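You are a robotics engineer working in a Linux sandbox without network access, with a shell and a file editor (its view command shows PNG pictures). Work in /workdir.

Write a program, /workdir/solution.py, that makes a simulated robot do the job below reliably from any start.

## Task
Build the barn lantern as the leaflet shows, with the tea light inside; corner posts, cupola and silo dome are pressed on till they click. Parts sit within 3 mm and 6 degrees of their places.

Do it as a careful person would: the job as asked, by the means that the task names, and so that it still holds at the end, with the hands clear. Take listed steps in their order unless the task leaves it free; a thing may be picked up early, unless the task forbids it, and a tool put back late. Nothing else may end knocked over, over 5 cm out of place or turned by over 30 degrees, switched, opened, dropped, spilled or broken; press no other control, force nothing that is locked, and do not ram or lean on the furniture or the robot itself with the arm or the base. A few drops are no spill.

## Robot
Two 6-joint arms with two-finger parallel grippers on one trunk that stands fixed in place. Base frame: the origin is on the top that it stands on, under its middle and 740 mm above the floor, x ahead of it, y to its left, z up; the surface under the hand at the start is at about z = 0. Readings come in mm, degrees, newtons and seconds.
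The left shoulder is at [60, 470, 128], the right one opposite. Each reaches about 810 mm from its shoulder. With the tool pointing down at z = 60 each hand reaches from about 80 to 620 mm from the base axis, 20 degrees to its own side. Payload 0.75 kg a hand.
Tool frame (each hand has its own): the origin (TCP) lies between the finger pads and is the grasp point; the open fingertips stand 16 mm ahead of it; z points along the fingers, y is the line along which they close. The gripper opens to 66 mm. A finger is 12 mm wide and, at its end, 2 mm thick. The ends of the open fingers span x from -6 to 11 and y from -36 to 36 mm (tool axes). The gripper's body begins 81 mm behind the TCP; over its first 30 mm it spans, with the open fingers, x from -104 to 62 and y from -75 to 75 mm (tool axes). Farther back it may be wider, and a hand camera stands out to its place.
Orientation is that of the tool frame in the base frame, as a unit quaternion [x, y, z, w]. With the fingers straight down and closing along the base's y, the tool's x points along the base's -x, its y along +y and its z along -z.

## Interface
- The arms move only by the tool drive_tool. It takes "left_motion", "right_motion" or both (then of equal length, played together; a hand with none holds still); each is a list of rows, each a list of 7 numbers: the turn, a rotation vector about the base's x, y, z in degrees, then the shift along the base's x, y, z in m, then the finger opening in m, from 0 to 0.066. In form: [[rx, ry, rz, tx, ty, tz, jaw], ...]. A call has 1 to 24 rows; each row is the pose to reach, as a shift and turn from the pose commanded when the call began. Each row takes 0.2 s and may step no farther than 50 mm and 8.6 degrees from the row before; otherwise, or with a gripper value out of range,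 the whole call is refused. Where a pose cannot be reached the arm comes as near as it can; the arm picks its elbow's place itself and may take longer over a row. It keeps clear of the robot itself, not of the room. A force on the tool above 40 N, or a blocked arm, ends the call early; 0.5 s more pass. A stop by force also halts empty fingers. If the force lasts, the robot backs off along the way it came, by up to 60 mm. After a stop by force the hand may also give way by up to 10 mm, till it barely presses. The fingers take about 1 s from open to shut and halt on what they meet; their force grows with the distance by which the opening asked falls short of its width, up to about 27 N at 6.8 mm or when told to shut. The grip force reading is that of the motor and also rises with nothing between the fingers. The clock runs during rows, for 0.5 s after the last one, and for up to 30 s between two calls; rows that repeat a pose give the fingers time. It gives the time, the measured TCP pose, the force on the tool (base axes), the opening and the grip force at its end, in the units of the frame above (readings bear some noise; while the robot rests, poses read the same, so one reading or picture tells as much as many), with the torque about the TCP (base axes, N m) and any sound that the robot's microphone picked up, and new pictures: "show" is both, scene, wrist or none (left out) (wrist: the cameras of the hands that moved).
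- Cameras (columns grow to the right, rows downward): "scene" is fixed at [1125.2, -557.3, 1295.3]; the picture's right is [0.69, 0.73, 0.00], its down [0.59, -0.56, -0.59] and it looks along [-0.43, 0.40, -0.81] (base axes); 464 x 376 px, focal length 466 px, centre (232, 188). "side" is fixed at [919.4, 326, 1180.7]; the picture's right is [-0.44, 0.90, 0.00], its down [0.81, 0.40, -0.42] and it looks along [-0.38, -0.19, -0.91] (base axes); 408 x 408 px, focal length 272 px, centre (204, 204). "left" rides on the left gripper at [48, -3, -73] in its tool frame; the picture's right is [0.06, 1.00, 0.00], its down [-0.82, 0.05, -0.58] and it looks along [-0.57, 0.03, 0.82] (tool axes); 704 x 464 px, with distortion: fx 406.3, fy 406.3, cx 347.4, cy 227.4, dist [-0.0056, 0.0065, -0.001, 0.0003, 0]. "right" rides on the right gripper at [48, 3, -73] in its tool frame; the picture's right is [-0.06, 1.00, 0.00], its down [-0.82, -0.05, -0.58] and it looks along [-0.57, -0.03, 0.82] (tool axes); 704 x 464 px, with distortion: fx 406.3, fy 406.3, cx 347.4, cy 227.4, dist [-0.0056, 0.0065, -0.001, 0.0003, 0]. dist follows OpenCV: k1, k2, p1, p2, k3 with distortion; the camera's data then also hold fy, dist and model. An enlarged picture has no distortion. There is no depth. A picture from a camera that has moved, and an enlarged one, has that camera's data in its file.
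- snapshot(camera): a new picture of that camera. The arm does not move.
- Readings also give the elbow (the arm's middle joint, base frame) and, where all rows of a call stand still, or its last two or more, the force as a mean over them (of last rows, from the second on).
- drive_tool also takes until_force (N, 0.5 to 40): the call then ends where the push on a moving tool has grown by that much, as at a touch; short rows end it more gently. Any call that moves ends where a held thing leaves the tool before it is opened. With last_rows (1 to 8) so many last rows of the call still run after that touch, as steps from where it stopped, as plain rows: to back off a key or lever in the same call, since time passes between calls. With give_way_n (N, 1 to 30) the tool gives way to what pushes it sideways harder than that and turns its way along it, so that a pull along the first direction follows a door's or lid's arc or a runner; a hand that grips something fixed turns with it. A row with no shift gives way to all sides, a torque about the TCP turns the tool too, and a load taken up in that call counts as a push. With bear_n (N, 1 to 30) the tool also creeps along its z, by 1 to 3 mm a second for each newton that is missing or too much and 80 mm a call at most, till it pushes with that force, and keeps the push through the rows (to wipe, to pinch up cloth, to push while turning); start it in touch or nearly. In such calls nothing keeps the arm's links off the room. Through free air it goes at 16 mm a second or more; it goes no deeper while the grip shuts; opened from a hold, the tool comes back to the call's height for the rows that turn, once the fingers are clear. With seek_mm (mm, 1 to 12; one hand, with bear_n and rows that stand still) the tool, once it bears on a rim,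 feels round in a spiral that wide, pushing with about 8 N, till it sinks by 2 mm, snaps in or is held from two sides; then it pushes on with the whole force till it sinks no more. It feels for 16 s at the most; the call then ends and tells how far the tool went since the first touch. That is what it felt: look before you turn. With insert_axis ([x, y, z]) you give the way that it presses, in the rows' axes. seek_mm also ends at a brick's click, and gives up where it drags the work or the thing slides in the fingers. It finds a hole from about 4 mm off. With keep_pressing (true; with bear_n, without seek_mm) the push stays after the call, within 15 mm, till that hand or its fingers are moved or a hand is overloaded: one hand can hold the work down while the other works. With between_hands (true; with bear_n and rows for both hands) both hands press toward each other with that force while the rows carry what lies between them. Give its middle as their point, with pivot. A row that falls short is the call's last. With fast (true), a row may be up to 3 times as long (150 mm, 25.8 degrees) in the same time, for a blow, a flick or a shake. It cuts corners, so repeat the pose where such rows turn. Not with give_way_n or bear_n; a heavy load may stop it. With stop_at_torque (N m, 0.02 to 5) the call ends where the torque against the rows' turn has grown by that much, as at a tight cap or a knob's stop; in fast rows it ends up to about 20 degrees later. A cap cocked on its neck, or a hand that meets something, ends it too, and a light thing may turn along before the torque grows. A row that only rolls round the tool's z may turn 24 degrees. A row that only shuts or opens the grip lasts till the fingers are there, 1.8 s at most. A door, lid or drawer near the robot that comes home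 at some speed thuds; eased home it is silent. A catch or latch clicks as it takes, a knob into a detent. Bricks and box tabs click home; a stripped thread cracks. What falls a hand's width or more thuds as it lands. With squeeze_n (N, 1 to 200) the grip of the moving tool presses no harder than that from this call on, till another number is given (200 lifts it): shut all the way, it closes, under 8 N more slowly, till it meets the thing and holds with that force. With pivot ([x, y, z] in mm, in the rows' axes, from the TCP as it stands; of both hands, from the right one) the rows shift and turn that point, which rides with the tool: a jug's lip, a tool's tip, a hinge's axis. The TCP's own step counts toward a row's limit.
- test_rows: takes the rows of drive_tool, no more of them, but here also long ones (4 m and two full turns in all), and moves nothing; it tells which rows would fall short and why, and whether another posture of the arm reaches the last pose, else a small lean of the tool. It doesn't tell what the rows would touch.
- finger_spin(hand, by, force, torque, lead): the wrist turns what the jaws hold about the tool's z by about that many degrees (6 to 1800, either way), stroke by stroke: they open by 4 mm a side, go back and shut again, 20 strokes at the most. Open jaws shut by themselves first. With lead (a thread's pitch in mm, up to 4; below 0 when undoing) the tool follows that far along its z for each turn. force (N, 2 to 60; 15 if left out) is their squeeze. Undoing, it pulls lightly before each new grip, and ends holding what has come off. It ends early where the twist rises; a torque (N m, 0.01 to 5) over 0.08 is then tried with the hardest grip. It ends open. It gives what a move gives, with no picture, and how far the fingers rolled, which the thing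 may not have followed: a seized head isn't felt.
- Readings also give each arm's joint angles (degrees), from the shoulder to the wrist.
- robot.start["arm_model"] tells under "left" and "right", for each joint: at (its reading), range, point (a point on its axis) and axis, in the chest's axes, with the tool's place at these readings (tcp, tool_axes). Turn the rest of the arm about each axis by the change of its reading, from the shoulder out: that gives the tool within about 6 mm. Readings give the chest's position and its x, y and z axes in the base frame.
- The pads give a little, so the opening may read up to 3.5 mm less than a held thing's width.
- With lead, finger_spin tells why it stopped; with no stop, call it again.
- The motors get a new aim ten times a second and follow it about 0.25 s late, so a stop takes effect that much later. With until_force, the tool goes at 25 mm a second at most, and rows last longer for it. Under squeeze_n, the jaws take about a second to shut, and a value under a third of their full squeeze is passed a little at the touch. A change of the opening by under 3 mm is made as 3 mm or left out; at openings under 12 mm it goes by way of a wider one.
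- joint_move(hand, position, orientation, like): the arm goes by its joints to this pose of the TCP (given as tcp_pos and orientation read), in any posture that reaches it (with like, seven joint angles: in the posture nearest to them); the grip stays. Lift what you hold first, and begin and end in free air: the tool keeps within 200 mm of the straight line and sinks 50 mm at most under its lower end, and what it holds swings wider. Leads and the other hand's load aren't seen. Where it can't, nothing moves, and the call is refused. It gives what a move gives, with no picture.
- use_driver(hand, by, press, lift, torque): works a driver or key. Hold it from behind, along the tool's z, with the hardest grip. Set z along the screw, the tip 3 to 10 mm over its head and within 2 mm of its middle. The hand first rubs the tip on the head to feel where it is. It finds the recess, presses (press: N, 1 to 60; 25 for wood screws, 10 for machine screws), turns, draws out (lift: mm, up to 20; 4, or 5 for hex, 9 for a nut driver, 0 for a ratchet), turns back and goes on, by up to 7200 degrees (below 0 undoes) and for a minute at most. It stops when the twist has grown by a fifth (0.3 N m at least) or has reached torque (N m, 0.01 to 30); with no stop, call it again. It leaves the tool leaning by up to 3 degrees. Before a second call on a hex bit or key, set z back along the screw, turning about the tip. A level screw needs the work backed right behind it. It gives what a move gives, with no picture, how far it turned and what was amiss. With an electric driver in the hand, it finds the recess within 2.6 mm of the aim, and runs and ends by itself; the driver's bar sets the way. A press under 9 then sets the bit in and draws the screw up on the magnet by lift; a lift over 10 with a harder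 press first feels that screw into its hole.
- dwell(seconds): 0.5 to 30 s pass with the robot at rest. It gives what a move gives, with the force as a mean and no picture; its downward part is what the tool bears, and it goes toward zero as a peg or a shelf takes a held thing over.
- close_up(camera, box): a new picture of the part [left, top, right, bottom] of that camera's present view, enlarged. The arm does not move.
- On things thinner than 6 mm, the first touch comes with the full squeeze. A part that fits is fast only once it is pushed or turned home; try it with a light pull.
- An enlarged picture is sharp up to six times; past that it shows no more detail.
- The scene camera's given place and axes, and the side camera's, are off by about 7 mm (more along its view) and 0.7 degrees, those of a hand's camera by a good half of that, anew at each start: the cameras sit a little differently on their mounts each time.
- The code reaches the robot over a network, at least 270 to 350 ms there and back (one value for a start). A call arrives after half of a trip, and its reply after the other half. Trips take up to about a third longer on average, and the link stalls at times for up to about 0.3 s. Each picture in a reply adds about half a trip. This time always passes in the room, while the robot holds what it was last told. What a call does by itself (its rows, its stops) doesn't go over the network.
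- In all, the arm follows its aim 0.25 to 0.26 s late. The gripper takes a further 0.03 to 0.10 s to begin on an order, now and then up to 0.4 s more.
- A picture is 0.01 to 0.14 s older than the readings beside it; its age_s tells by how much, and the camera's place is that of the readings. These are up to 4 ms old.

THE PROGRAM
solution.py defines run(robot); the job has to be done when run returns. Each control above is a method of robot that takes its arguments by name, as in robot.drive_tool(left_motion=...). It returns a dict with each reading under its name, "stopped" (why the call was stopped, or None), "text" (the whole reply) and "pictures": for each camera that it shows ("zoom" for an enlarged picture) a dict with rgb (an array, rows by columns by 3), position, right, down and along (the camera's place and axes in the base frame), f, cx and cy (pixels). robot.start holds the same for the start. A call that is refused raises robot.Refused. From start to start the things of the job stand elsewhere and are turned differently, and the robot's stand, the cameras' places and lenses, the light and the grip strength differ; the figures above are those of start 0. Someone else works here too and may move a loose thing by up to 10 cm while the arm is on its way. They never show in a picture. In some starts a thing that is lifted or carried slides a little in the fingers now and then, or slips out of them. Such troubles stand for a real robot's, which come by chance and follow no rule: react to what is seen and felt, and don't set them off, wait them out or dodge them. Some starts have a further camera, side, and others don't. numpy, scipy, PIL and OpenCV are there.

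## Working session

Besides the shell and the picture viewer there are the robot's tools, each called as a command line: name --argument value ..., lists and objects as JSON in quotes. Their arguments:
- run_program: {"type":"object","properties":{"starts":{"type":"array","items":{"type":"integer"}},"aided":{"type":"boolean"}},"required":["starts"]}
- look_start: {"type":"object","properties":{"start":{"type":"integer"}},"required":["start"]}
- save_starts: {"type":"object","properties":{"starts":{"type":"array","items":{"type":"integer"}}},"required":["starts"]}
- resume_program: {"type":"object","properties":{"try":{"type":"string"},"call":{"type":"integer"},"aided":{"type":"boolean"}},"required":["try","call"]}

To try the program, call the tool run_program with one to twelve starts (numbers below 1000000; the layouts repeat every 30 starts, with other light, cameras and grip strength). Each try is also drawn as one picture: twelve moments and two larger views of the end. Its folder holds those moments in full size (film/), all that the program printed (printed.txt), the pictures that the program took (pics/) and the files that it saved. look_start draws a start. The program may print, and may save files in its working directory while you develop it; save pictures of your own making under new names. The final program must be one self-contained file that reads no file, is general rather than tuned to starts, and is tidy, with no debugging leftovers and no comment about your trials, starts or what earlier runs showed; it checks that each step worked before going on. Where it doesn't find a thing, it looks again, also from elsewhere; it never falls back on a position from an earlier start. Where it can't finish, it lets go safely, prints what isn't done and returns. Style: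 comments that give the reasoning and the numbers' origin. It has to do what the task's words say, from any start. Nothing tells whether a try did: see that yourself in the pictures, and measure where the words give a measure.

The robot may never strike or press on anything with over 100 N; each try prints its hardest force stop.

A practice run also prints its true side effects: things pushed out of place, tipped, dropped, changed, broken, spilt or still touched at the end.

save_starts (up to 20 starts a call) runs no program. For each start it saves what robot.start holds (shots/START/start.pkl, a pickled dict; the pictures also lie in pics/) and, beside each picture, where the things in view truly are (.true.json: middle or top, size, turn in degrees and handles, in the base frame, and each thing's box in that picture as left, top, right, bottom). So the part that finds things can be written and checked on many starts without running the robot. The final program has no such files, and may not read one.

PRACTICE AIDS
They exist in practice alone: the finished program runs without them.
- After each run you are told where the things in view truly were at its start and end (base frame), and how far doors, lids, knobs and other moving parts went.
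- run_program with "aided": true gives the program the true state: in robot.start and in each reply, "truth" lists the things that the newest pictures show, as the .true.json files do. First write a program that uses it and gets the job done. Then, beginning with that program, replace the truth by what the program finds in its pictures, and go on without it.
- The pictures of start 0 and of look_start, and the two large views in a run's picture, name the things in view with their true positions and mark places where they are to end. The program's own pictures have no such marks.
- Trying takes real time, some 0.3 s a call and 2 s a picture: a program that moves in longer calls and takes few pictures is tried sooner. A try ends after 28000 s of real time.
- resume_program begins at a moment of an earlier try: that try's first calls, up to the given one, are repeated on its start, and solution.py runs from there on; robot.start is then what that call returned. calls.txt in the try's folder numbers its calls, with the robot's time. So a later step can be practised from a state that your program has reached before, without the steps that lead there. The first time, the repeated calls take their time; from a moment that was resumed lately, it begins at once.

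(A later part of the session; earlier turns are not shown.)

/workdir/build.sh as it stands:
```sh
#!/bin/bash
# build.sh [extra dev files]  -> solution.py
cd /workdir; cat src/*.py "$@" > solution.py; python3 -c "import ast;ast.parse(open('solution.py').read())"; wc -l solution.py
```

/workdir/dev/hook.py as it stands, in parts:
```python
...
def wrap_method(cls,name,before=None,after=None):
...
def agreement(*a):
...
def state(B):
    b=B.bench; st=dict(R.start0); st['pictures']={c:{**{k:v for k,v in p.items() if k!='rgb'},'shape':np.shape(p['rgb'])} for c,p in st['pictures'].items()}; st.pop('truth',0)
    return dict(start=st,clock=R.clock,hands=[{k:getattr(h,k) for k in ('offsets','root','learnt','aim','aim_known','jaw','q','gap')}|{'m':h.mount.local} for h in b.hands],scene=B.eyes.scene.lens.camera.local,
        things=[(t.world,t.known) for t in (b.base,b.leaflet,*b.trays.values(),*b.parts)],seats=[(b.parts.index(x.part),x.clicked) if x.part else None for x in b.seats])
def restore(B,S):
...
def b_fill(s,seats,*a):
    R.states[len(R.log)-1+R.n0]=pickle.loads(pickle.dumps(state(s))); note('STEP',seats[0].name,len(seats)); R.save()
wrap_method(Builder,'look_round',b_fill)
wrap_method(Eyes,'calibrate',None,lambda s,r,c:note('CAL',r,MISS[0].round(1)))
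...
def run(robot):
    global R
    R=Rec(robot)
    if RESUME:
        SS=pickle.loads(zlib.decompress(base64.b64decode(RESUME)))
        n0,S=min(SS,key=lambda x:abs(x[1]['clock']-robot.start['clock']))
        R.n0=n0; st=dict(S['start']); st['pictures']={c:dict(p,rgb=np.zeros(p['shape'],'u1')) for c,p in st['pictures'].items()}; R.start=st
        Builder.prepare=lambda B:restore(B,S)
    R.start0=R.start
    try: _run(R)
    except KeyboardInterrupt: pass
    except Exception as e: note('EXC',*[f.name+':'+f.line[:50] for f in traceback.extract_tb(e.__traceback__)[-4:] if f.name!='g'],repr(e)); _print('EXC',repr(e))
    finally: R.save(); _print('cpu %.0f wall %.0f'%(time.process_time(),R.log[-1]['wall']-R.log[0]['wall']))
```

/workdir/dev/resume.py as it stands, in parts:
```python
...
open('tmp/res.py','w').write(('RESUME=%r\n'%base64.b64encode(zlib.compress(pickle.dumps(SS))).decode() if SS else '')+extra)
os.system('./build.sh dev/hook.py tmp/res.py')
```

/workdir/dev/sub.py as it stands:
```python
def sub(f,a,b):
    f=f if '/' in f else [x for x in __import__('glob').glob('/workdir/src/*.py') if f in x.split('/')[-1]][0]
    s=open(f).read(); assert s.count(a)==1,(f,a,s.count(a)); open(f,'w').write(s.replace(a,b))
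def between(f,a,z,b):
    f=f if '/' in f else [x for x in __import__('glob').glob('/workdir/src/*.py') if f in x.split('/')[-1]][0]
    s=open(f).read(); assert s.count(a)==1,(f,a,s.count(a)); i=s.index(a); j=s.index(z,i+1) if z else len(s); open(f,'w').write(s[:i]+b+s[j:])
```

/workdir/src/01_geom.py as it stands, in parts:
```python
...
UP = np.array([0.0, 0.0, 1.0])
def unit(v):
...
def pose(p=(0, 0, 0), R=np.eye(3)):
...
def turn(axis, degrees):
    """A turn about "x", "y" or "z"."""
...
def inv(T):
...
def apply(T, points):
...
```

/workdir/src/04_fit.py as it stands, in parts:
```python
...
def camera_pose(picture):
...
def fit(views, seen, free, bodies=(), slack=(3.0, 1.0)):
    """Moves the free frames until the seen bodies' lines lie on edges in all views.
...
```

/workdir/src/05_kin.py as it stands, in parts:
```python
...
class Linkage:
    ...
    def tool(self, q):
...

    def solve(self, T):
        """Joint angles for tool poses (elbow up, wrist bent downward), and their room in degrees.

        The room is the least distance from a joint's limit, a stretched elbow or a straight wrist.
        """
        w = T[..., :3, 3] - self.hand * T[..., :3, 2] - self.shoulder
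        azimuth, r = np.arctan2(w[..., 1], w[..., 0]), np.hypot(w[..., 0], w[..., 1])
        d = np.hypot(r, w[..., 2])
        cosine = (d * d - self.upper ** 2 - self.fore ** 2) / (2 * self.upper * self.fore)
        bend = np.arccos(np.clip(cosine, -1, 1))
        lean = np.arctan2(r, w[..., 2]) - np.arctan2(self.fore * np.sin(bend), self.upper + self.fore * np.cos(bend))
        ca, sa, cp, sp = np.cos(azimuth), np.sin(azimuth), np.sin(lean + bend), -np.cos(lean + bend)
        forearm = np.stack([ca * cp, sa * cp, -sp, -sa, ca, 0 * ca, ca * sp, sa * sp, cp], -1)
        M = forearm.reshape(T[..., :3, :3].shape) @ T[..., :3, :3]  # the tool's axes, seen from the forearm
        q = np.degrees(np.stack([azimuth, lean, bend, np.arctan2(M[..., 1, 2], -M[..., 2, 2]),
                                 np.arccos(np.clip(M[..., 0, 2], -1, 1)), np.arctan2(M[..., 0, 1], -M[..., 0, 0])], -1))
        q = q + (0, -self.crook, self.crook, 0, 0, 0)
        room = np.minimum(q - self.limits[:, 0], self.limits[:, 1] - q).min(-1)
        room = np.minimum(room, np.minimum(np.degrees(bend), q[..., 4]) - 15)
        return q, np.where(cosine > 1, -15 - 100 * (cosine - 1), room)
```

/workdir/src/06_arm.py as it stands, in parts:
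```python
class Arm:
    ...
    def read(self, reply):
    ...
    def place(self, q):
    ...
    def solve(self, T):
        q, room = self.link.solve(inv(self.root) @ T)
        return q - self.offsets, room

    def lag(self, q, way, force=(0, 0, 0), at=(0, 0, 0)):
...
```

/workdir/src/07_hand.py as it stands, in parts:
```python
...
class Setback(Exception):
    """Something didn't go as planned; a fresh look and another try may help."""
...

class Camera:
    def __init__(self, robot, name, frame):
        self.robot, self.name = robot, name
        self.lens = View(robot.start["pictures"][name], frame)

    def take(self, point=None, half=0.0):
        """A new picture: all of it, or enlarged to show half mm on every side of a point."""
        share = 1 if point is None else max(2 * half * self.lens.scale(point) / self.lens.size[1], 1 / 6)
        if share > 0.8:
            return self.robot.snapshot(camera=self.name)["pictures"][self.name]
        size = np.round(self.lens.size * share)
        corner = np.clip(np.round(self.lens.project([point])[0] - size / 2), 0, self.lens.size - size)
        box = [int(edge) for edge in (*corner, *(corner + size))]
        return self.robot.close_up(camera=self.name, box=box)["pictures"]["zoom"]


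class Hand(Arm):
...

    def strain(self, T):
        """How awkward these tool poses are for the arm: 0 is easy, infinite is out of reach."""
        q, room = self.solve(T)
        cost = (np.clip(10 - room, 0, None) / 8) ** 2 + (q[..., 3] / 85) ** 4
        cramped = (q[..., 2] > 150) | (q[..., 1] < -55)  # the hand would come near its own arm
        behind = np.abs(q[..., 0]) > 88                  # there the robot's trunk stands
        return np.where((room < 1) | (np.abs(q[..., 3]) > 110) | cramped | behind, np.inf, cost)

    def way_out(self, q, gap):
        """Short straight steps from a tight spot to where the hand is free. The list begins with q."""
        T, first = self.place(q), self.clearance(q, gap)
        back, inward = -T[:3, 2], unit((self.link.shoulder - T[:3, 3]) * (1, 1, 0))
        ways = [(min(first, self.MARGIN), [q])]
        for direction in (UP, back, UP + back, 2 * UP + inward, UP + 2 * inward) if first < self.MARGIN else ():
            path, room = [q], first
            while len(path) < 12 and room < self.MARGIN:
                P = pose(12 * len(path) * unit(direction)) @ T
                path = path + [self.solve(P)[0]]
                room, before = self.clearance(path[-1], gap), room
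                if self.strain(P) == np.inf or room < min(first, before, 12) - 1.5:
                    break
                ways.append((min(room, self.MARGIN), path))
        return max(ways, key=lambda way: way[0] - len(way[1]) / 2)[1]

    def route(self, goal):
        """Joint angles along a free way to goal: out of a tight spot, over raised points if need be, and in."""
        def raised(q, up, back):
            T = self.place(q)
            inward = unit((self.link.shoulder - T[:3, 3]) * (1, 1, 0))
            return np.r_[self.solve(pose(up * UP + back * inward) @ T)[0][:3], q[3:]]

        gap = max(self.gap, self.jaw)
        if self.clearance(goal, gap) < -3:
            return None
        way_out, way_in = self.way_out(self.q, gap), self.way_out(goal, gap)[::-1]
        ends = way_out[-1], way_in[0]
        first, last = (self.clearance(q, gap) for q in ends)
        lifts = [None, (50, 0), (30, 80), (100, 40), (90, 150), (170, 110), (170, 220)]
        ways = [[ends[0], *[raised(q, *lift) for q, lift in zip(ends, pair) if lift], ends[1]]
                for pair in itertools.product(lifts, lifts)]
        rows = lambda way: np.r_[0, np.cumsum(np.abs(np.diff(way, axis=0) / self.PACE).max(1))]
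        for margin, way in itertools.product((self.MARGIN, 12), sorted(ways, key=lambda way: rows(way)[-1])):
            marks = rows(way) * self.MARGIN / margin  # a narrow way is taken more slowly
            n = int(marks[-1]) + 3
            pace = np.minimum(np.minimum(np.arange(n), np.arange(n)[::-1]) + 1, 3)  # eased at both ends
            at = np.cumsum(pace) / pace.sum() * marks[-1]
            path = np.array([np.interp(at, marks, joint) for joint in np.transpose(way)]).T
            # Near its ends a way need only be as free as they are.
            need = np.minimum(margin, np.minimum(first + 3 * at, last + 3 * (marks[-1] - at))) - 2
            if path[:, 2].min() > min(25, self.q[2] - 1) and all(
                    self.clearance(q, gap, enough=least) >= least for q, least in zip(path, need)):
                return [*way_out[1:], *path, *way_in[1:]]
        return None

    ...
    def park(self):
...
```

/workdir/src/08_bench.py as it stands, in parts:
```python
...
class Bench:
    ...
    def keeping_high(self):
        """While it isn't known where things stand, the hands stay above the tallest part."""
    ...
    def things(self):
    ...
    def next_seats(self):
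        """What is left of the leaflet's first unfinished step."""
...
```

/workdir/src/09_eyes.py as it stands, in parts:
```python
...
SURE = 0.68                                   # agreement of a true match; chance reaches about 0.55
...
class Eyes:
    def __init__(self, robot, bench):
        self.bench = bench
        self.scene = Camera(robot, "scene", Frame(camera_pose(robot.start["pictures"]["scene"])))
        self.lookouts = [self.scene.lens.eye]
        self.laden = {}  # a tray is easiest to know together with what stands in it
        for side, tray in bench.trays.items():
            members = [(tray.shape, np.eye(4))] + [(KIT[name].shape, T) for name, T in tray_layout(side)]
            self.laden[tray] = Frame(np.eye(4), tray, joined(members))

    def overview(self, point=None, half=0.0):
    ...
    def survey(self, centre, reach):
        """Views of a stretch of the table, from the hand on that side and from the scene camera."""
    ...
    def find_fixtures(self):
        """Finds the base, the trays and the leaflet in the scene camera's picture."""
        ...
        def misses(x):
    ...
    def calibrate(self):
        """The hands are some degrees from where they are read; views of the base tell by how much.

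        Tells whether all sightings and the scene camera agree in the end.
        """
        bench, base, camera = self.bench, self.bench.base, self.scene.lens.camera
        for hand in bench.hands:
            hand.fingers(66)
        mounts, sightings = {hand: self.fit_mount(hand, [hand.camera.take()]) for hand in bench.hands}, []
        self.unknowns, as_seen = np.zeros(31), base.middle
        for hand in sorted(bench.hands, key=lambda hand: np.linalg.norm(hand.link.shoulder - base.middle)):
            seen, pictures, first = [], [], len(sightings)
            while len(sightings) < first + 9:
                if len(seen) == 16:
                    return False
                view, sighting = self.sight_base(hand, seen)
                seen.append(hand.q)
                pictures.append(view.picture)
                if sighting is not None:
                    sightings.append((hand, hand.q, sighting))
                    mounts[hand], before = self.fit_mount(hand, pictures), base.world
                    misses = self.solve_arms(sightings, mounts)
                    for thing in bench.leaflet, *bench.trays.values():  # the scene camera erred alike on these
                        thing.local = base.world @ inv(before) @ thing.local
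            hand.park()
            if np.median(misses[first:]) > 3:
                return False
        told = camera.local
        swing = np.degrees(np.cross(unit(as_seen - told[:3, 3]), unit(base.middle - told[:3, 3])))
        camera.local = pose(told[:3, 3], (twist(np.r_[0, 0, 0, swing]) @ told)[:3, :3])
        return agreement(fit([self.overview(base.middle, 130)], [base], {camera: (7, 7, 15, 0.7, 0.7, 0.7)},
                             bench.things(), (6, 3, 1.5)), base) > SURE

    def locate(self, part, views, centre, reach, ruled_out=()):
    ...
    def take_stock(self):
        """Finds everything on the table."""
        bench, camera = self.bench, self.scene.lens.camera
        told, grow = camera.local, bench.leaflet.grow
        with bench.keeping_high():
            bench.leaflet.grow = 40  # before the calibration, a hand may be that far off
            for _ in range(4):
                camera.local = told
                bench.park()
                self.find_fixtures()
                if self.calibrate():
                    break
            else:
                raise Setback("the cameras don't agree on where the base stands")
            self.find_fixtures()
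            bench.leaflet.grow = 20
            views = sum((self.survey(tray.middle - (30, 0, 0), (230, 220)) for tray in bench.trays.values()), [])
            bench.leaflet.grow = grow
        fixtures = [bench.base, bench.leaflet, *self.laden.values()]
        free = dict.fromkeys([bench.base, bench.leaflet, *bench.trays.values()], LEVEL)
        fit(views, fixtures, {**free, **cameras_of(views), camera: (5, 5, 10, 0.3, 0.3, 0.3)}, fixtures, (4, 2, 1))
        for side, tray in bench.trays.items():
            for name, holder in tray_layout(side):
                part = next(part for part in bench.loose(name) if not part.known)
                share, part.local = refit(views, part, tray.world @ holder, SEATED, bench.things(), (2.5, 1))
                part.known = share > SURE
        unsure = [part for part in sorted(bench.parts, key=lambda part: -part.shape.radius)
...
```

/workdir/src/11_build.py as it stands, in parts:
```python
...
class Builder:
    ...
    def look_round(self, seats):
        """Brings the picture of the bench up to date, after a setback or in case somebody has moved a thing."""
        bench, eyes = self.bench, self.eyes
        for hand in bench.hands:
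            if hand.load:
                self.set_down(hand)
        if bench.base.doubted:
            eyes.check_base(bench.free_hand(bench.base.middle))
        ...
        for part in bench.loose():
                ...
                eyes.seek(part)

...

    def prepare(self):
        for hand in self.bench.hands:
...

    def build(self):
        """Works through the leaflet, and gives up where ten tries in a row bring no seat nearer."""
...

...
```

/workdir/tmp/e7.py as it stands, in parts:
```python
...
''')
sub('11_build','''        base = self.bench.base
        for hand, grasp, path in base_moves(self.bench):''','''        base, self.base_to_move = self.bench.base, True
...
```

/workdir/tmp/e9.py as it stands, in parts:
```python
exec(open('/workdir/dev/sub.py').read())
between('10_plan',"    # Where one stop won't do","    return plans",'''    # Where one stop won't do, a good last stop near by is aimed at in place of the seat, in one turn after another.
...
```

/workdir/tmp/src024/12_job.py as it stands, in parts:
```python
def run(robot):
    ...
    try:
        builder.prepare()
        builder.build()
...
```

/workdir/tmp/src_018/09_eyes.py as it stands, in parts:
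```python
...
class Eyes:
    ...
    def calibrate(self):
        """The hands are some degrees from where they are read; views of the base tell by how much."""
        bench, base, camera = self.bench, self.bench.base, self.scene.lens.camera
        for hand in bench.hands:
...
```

```bash
cd /workdir && export OMP_NUM_THREADS=1; python3 - <<'E'
exec(open('dev/sub.py').read())
sub('06_arm','''        q, room = self.link.solve(inv(self.root) @ T)
        return q - self.offsets, room
''','''        q, room = self.link.solve(inv(self.root) @ T)
        return q - self.offsets, np.minimum(room, self.link.room(q - self.offsets))
''')
sub('05_kin','''    def solve(self, T):
''','''    def room(self, q):
        return np.minimum(q - self.limits[:, 0], self.limits[:, 1] - q).min(-1)

    def solve(self, T):
''')
sub('05_kin','''        room = np.minimum(q - self.limits[:, 0], self.limits[:, 1] - q).min(-1)
        room = np.minimum(room, np.minimum(np.degrees(bend), q[..., 4]) - 15)
''','''        room = np.minimum(self.room(q), np.minimum(np.degrees(bend), q[..., 4]) - 15)
''')
between('07_hand','    def strain(self, T):','    def way_out','''    def strain(self, T):
        """How awkward these tool poses are for the arm: 0 is easy, infinite is out of reach."""
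        q, room = self.solve(T)
        cost = (np.clip(10 - room, 0, None) / 8) ** 2 + (q[..., 3] / 85) ** 4
        behind = np.abs(q[..., 0]) > 88  # there the robot's trunk stands
        return np.where((room < 1.5) | (np.abs(q[..., 3]) > 110) | cramped(q) | behind, np.inf, cost)

''')
sub('07_hand','''class Camera:''','''def cramped(q):
    """Whether the hand would come near its own arm in these postures."""
    return (q[..., 2] > 150) | (q[..., 1] < -55)


class Camera:''')
sub('07_hand','''            T = self.place(q)
            inward = unit((self.link.shoulder - T[:3, 3]) * (1, 1, 0))
            return np.r_[self.solve(pose(up * UP + back * inward) @ T)[0][:3], q[3:]]
''','''            lift = pose(apply(turn("z", q[0]), (-back, 0, up)))
            return np.r_[q[0], self.link.solve(lift @ self.link.tool(q))[0][1:3], q[3:]]
''')
sub('07_hand','''                for pair in itertools.product(lifts, lifts)]
''','''                for pair in itertools.product(lifts, lifts)]
        ways = [way for way in ways if not any(map(cramped, way[1:-1]))]
''')
between('11_build','    def prepare(self):','    def build(self):','')
sub('12_job','builder.prepare()','builder.eyes.take_stock()')
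s=open('dev/hook.py').read().replace('Builder.prepare=lambda B:restore(B,S)','''_init=Builder.__init__; Eyes.take_stock=lambda s:None
        def init(B,r): _init(B,r); restore(B,S)
        Builder.__init__=init''')
open('dev/hook.py','w').write(s)
E
grep -n "prepare" dev/*.py src/*.py | cut -c1-150; cat dev/sim.py; cat dev/slides.py; cat dev/resume.py
```

```text
dev/cache.py:12:    try: B.prepare()
dev/stock.py:22:    try: B.prepare()
# offline planner: the Builder's own fill_one with moves replaced by teleports
exec(open('/workdir/dev/fake.py').read())
tilt=lambda T:angle_between(T[:3,2],-UP)
def carry(s,p):
    d='%s:%s%.1f/w%.0f/%.0f>%.0f'%(p.part.name[:4],p.hand.name[0],p.cost,p.grasp.width,tilt(p.part.world@p.grasp.tool),tilt(p.seat.world@p.spin@p.grasp.tool))
    p.part.put(p.seat.world)
    if p.seat in s.bench.seats: p.seat.clicked=bool(p.seat.kind.clicks); p.seat.fill(p.part); out.extend([d]*int(p.cost>float(os.environ.get('TH',3))))
    else: out.append('(%s%s%s)'%('EARLY '*(p.part.name!=s.bench.next_seats()[0].name),d,' PERCH%.0f'%yaw_of(p.seat.home@turn('z',180)) if p.seat.parent else ''))
def mb(s):
    b=s.bench; M,s.base_to_move=base_moves(b)
    if M: b.base.local=M[-1][2][-1].copy(); b.base.local[2,3]=0; out.append('[%s %s->%.0f,%.0f,%.0f]'%(b.next_seats()[0].name[:4],''.join(m[0].name[0].upper() if m[2][0,2,3] else m[0].name[0] for m in M),*b.base.local[:2,3],yaw_of(b.base.local)))
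Builder.carry_out=carry; Builder.move_base=mb; Eyes.gauge=Eyes.inspect=lambda *a:True
def ld(n,w):
    b=pickle.load(open(f'/workdir/tmp/sim_{n}_{w}.pkl','rb'))
    for p in b.parts+b.seats+[b.base]: p.kind=KIT[p.name]; p.shape=p.kind.shape
    return b
for n in map(int,sys.argv[1:]):
    B=Builder.__new__(Builder); B.bench=b=fake_bench(n%100,n//100); B.eyes=Eyes.__new__(Eyes); B.eyes.bench=b; B.base_to_move=True; t0=time.time(); out=[]
    for h in b.hands: h.robot=h.camera=None
    while seats:=b.next_seats():
        pickle.dump(b,open(f'/workdir/tmp/sim_{n}_{seats[0].name[:4].strip()}{len(seats)}.pkl','wb'))
        try: B.fill_one(seats)
        except (Setback,ValueError) as e:
            if 0<b.daring and out.count('dare')<3: out.append('dare'); continue
            b.daring=0
            out.append('FAIL %s'%e); p=b.loose(seats[0].name)[0]; p.put(seats[0].world); seats[0].clicked=True; seats[0].fill(p)
    print(n,' '.join(out),'%.0fs'%(time.time()-t0),flush=True)
import sys,re,glob
for f in sorted(sum([glob.glob('runs/%s*/notes.txt'%a) for a in sys.argv[1:]],[])):
    held=False; out=[]
    for l in open(f):
        if 'picked' in l and 'base' not in l: held=True; k=0
        if 'DONE' in l or 'STEP' in l or 'CARRY' in l: held=False
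        if 'STOP' in l: out.append('%s STOP%s'%(l.split()[0],'-left' if 'left the tool' in l else ''))
        m=re.search(r'gauge (.*?) +(FAILED )?ag.*chg \[(.*?)\]',l)
        if m and held:
            v=[float(x) for x in m.group(3).split()]; k+=1
            if (max(map(abs,v[:3]))>2.4 or abs(v[4])>5) and ' v4 ' not in l: out.append('%s %s#%d[%.0f %.1f r%.0f]'%(l.split()[0],m.group(1),k,v[0],v[2],v[4]))
    print(f.split('/')[1],'; '.join(out))
# resume.py run:call ... [stop=expr]  -> builds solution.py for resume_program
import sys,pickle,zlib,base64,os
SS=[];extra=''
for a in sys.argv[1:]:
    if a.startswith('stop='): extra+='STOP_AFTER=lambda s,p:%s\n'%a[5:]; continue
    if a.endswith('.py'): extra+=open(a).read(); continue
    r,n=a.split(':'); SS.append((int(n),pickle.load(open(f'runs/{r}/states.pkl','rb'))[int(n)]))
open('tmp/res.py','w').write(('RESUME=%r\n'%base64.b64encode(zlib.compress(pickle.dumps(SS))).decode() if SS else '')+extra)
os.system('./build.sh dev/hook.py tmp/res.py')
```

```bash
cd /workdir && export OMP_NUM_THREADS=1; python3 - <<'E'
exec(open('dev/sub.py').read())
sub('09_eyes','''        """The hands are some degrees from where they are read; views of the base tell by how much.

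        Tells whether all sightings and the scene camera agree in the end.
        """
''','''        """The hands are some degrees from where they are read; views of the base tell by how much."""
''')
sub('09_eyes','''                if len(seen) == 16:
                    return False
''','''                if len(seen) == 16:
                    raise Setback(f"the {hand.name} hand doesn't see the base")
''')
sub('09_eyes','''            if np.median(misses[first:]) > 3:
                return False
''','''            if np.median(misses[first:]) > 3:
                raise Setback(f"the {hand.name} hand's views of the base don't agree")
''')
sub('09_eyes','''        return agreement(fit([self.overview(base.middle, 130)], [base], {camera: (7, 7, 15, 0.7, 0.7, 0.7)},
                             bench.things(), (6, 3, 1.5)), base) > SURE
''','''        if agreement(fit([self.overview(base.middle, 130)], [base], {camera: (7, 7, 15, 0.7, 0.7, 0.7)},
                         bench.things(), (6, 3, 1.5)), base) < SURE:
            raise Setback("the cameras don't agree on where the base stands")
''')
between('09_eyes','''        told, grow = camera.local''','''        fixtures = [bench.base''','''        camera.local = camera_pose(self.scene.lens.picture)
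        with bench.keeping_high():
            bench.leaflet.grow = 40  # before the calibration, a hand may be that far off
            bench.park()
            self.find_fixtures()
            self.calibrate()
            self.find_fixtures()
            bench.leaflet.grow = 20
            views = sum((self.survey(tray.middle - (30, 0, 0), (230, 220)) for tray in bench.trays.values()), [])
        bench.leaflet.grow, self.ready = 8, True
''')
sub('09_eyes','''        self.bench = bench
        self.scene''','''        self.bench, self.ready = bench, False
        self.scene''')
sub('11_build','''        bench, eyes = self.bench, self.eyes
        for hand in bench.hands:
            if hand.load:''','''        bench, eyes = self.bench, self.eyes
        if not eyes.ready:
            eyes.take_stock()
        for hand in bench.hands:
            if hand.load:''')
sub('12_job','''        builder.eyes.take_stock()
''','')
h='dev/hook.py'
sub(h,"wrap_method(Builder,'look_round',b_fill)","wrap_method(Builder,'look_round',b_fill); wrap_method(Eyes,'take_stock',None,lambda s,r,c:b_fill(BB[0],s.bench.next_seats())); BB=[]; wrap_method(Builder,'__init__',lambda s,*a:BB.append(s))")
sub(h,"_init=Builder.__init__; Eyes.take_stock=lambda s:None","_init=Builder.__init__")
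sub(h,"    b=B.bench\n    for h,d in zip","    b=B.bench; B.eyes.ready=True\n    for h,d in zip")
sub(h,"    R.states[len(R.log)-1+R.n0]=","    if s.eyes.ready: R.states[len(R.log)-1+R.n0]=")
for f in ('dev/cache.py','dev/stock.py'): sub(f,'B.prepare()','B.eyes.take_stock()')
E
sed -n '/def take_stock/,/def close_looks/p' src/09_eyes.py; python3 dev/sim.py 0 8 11; python3 dev/slides.py 021 022 023 024
```

```text
    def take_stock(self):
        """Finds everything on the table."""
        bench, camera = self.bench, self.scene.lens.camera
        camera.local = camera_pose(self.scene.lens.picture)
        with bench.keeping_high():
            bench.leaflet.grow = 40  # before the calibration, a hand may be that far off
            bench.park()
            self.find_fixtures()
            self.calibrate()
            self.find_fixtures()
            bench.leaflet.grow = 20
            views = sum((self.survey(tray.middle - (30, 0, 0), (230, 220)) for tray in bench.trays.values()), [])
        bench.leaflet.grow, self.ready = 8, True
        fixtures = [bench.base, bench.leaflet, *self.laden.values()]
        free = dict.fromkeys([bench.base, bench.leaflet, *bench.trays.values()], LEVEL)
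        fit(views, fixtures, {**free, **cameras_of(views), camera: (5, 5, 10, 0.3, 0.3, 0.3)}, fixtures, (4, 2, 1))
        for side, tray in bench.trays.items():
            for name, holder in tray_layout(side):
                part = next(part for part in bench.loose(name) if not part.known)
                share, part.local = refit(views, part, tray.world @ holder, SEATED, bench.things(), (2.5, 1))
                part.known = share > SURE
        unsure = [part for part in sorted(bench.parts, key=lambda part: -part.shape.radius)
                  if not part.known and self.locate(part, views, (470, 0), (280, 620)) < CERTAIN]
        for part in sorted(unsure, key=lambda part: part.known):
            with contextlib.suppress(Setback):  # it is sought again when it is needed
                if not (part.known and self.check_part(bench.free_hand(part.middle), part)):
                    self.seek(part)

    def close_looks(self, hand, bodies, count=2, elevations=(20, 35, 50, 65)):
0 [tea  rR->388,26,79] cupo:l3.3/w28/33>45 56s
8 [tea  L->376,100,88] dare tea :r6.7/w38/25>25 (cupo:l2.7/w28/1>2) 69s
11 [tea  R->397,26,83] (cupo:l2.6/w28/3>2) 41s
021_start1 423 post#1[0 2.8 r-0]
021_start13 531 side wall#1[-1 -4.2 r0]; 975 vane#1[-0 -2.6 r0]; 1241 fence#3[4 -3.4 r0]
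021_start14 120 STOP-left; 332 post#1[-1 3.0 r0]; 595 side wall#1[3 1.3 r0]
021_start15 
021_start16 370 post#1[-0 -2.5 r0]; 506 post#1[-0 3.6 r1]; 1152 STOP-left; 1193 STOP-left; 1232 STOP-left; 1312 STOP-left; 1353 STOP-left
021_start19 216 tea light#1[4 3.4 r0]; 624 side wall#3[-2 -3.5 r-0]; 635 side wall#4[3 3.4 r0]; 662 side wall#6[-2 -3.4 r-0]; 673 side wall#7[2 3.3 r0]; 694 side wall#9[-2 -3.5 r-0]
021_start4 
021_start6 402 post#3[-0 5.0 r0]; 473 post#3[-1 5.0 r-0]; 1182 STOP-left; 1264 STOP-left; 1306 STOP-left; 1346 STOP-left
022_start13 
022_start14 163 tea light#1[-1 -3.8 r-0]; 223 post#1[-1 2.5 r4]; 483 side wall#1[3 4.0 r0]; 920 vane#1[0 3.9 r-1]; 1101 dome#1[0 3.5 r-1]
022_start16 846 roof#1[-1 3.3 r4]; 1065 vane#1[0 -3.5 r-0]
022_start19 490 side wall#1[0 -3.3 r0]
022_start4 804 door wall#1[-0 4.9 r1]; 992 vane#1[-1 -3.7 r-1]; 1184 dome#1[2 4.2 r2]
022_start6 528 side wall#1[2 2.9 r0]
023_start11 169 tea light#1[-3 -5.1 r-0]
023_start17 
023_start18 878 STOP; 1012 vane#1[0 -3.8 r-0]; 1130 dome#1[1 -4.4 r1]
023_start3 1114 dome#1[2 4.0 r-0]
023_start30 560 side wall#1[-1 -4.2 r-0]
023_start35 228 post#1[-1 -3.5 r-0]; 922 vane#3[0 -4.9 r1]
023_start37 672 door wall#1[1 4.7 r-0]; 745 rear wall#1[-4 6.8 r0]; 822 roof#1[-2 3.3 r-1]; 1032 vane#1[-3 3.5 r1]
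023_start9 
024_start31 
024_start32 
024_start33 
024_start36 1198 dome#1[-3 3.6 r-0]
024_start38 207 STOP; 208 STOP; 211 STOP; 212 STOP; 215 STOP; 890 STOP; 977 STOP; 1112 cupola#1[2 2.8 r-0]; 1304 STOP-left
024_start40 695 door wall#1[-4 8.1 r3]; 847 rear wall#1[-1 5.6 r-1]; 1036 vane#1[0 -2.8 r-0]
024_start42 554 side wall#1[0 3.0 r-0]; 632 side wall#1[-1 6.4 r0]; 1115 dome#1[-3 5.7 r-4]
024_start46 
```

```bash
cd /workdir && ./build.sh dev/hook.py && rm -rf tmp/src025 && cp -r src tmp/src025; python3 -c "import solution"
```

```text
2395 solution.py
```

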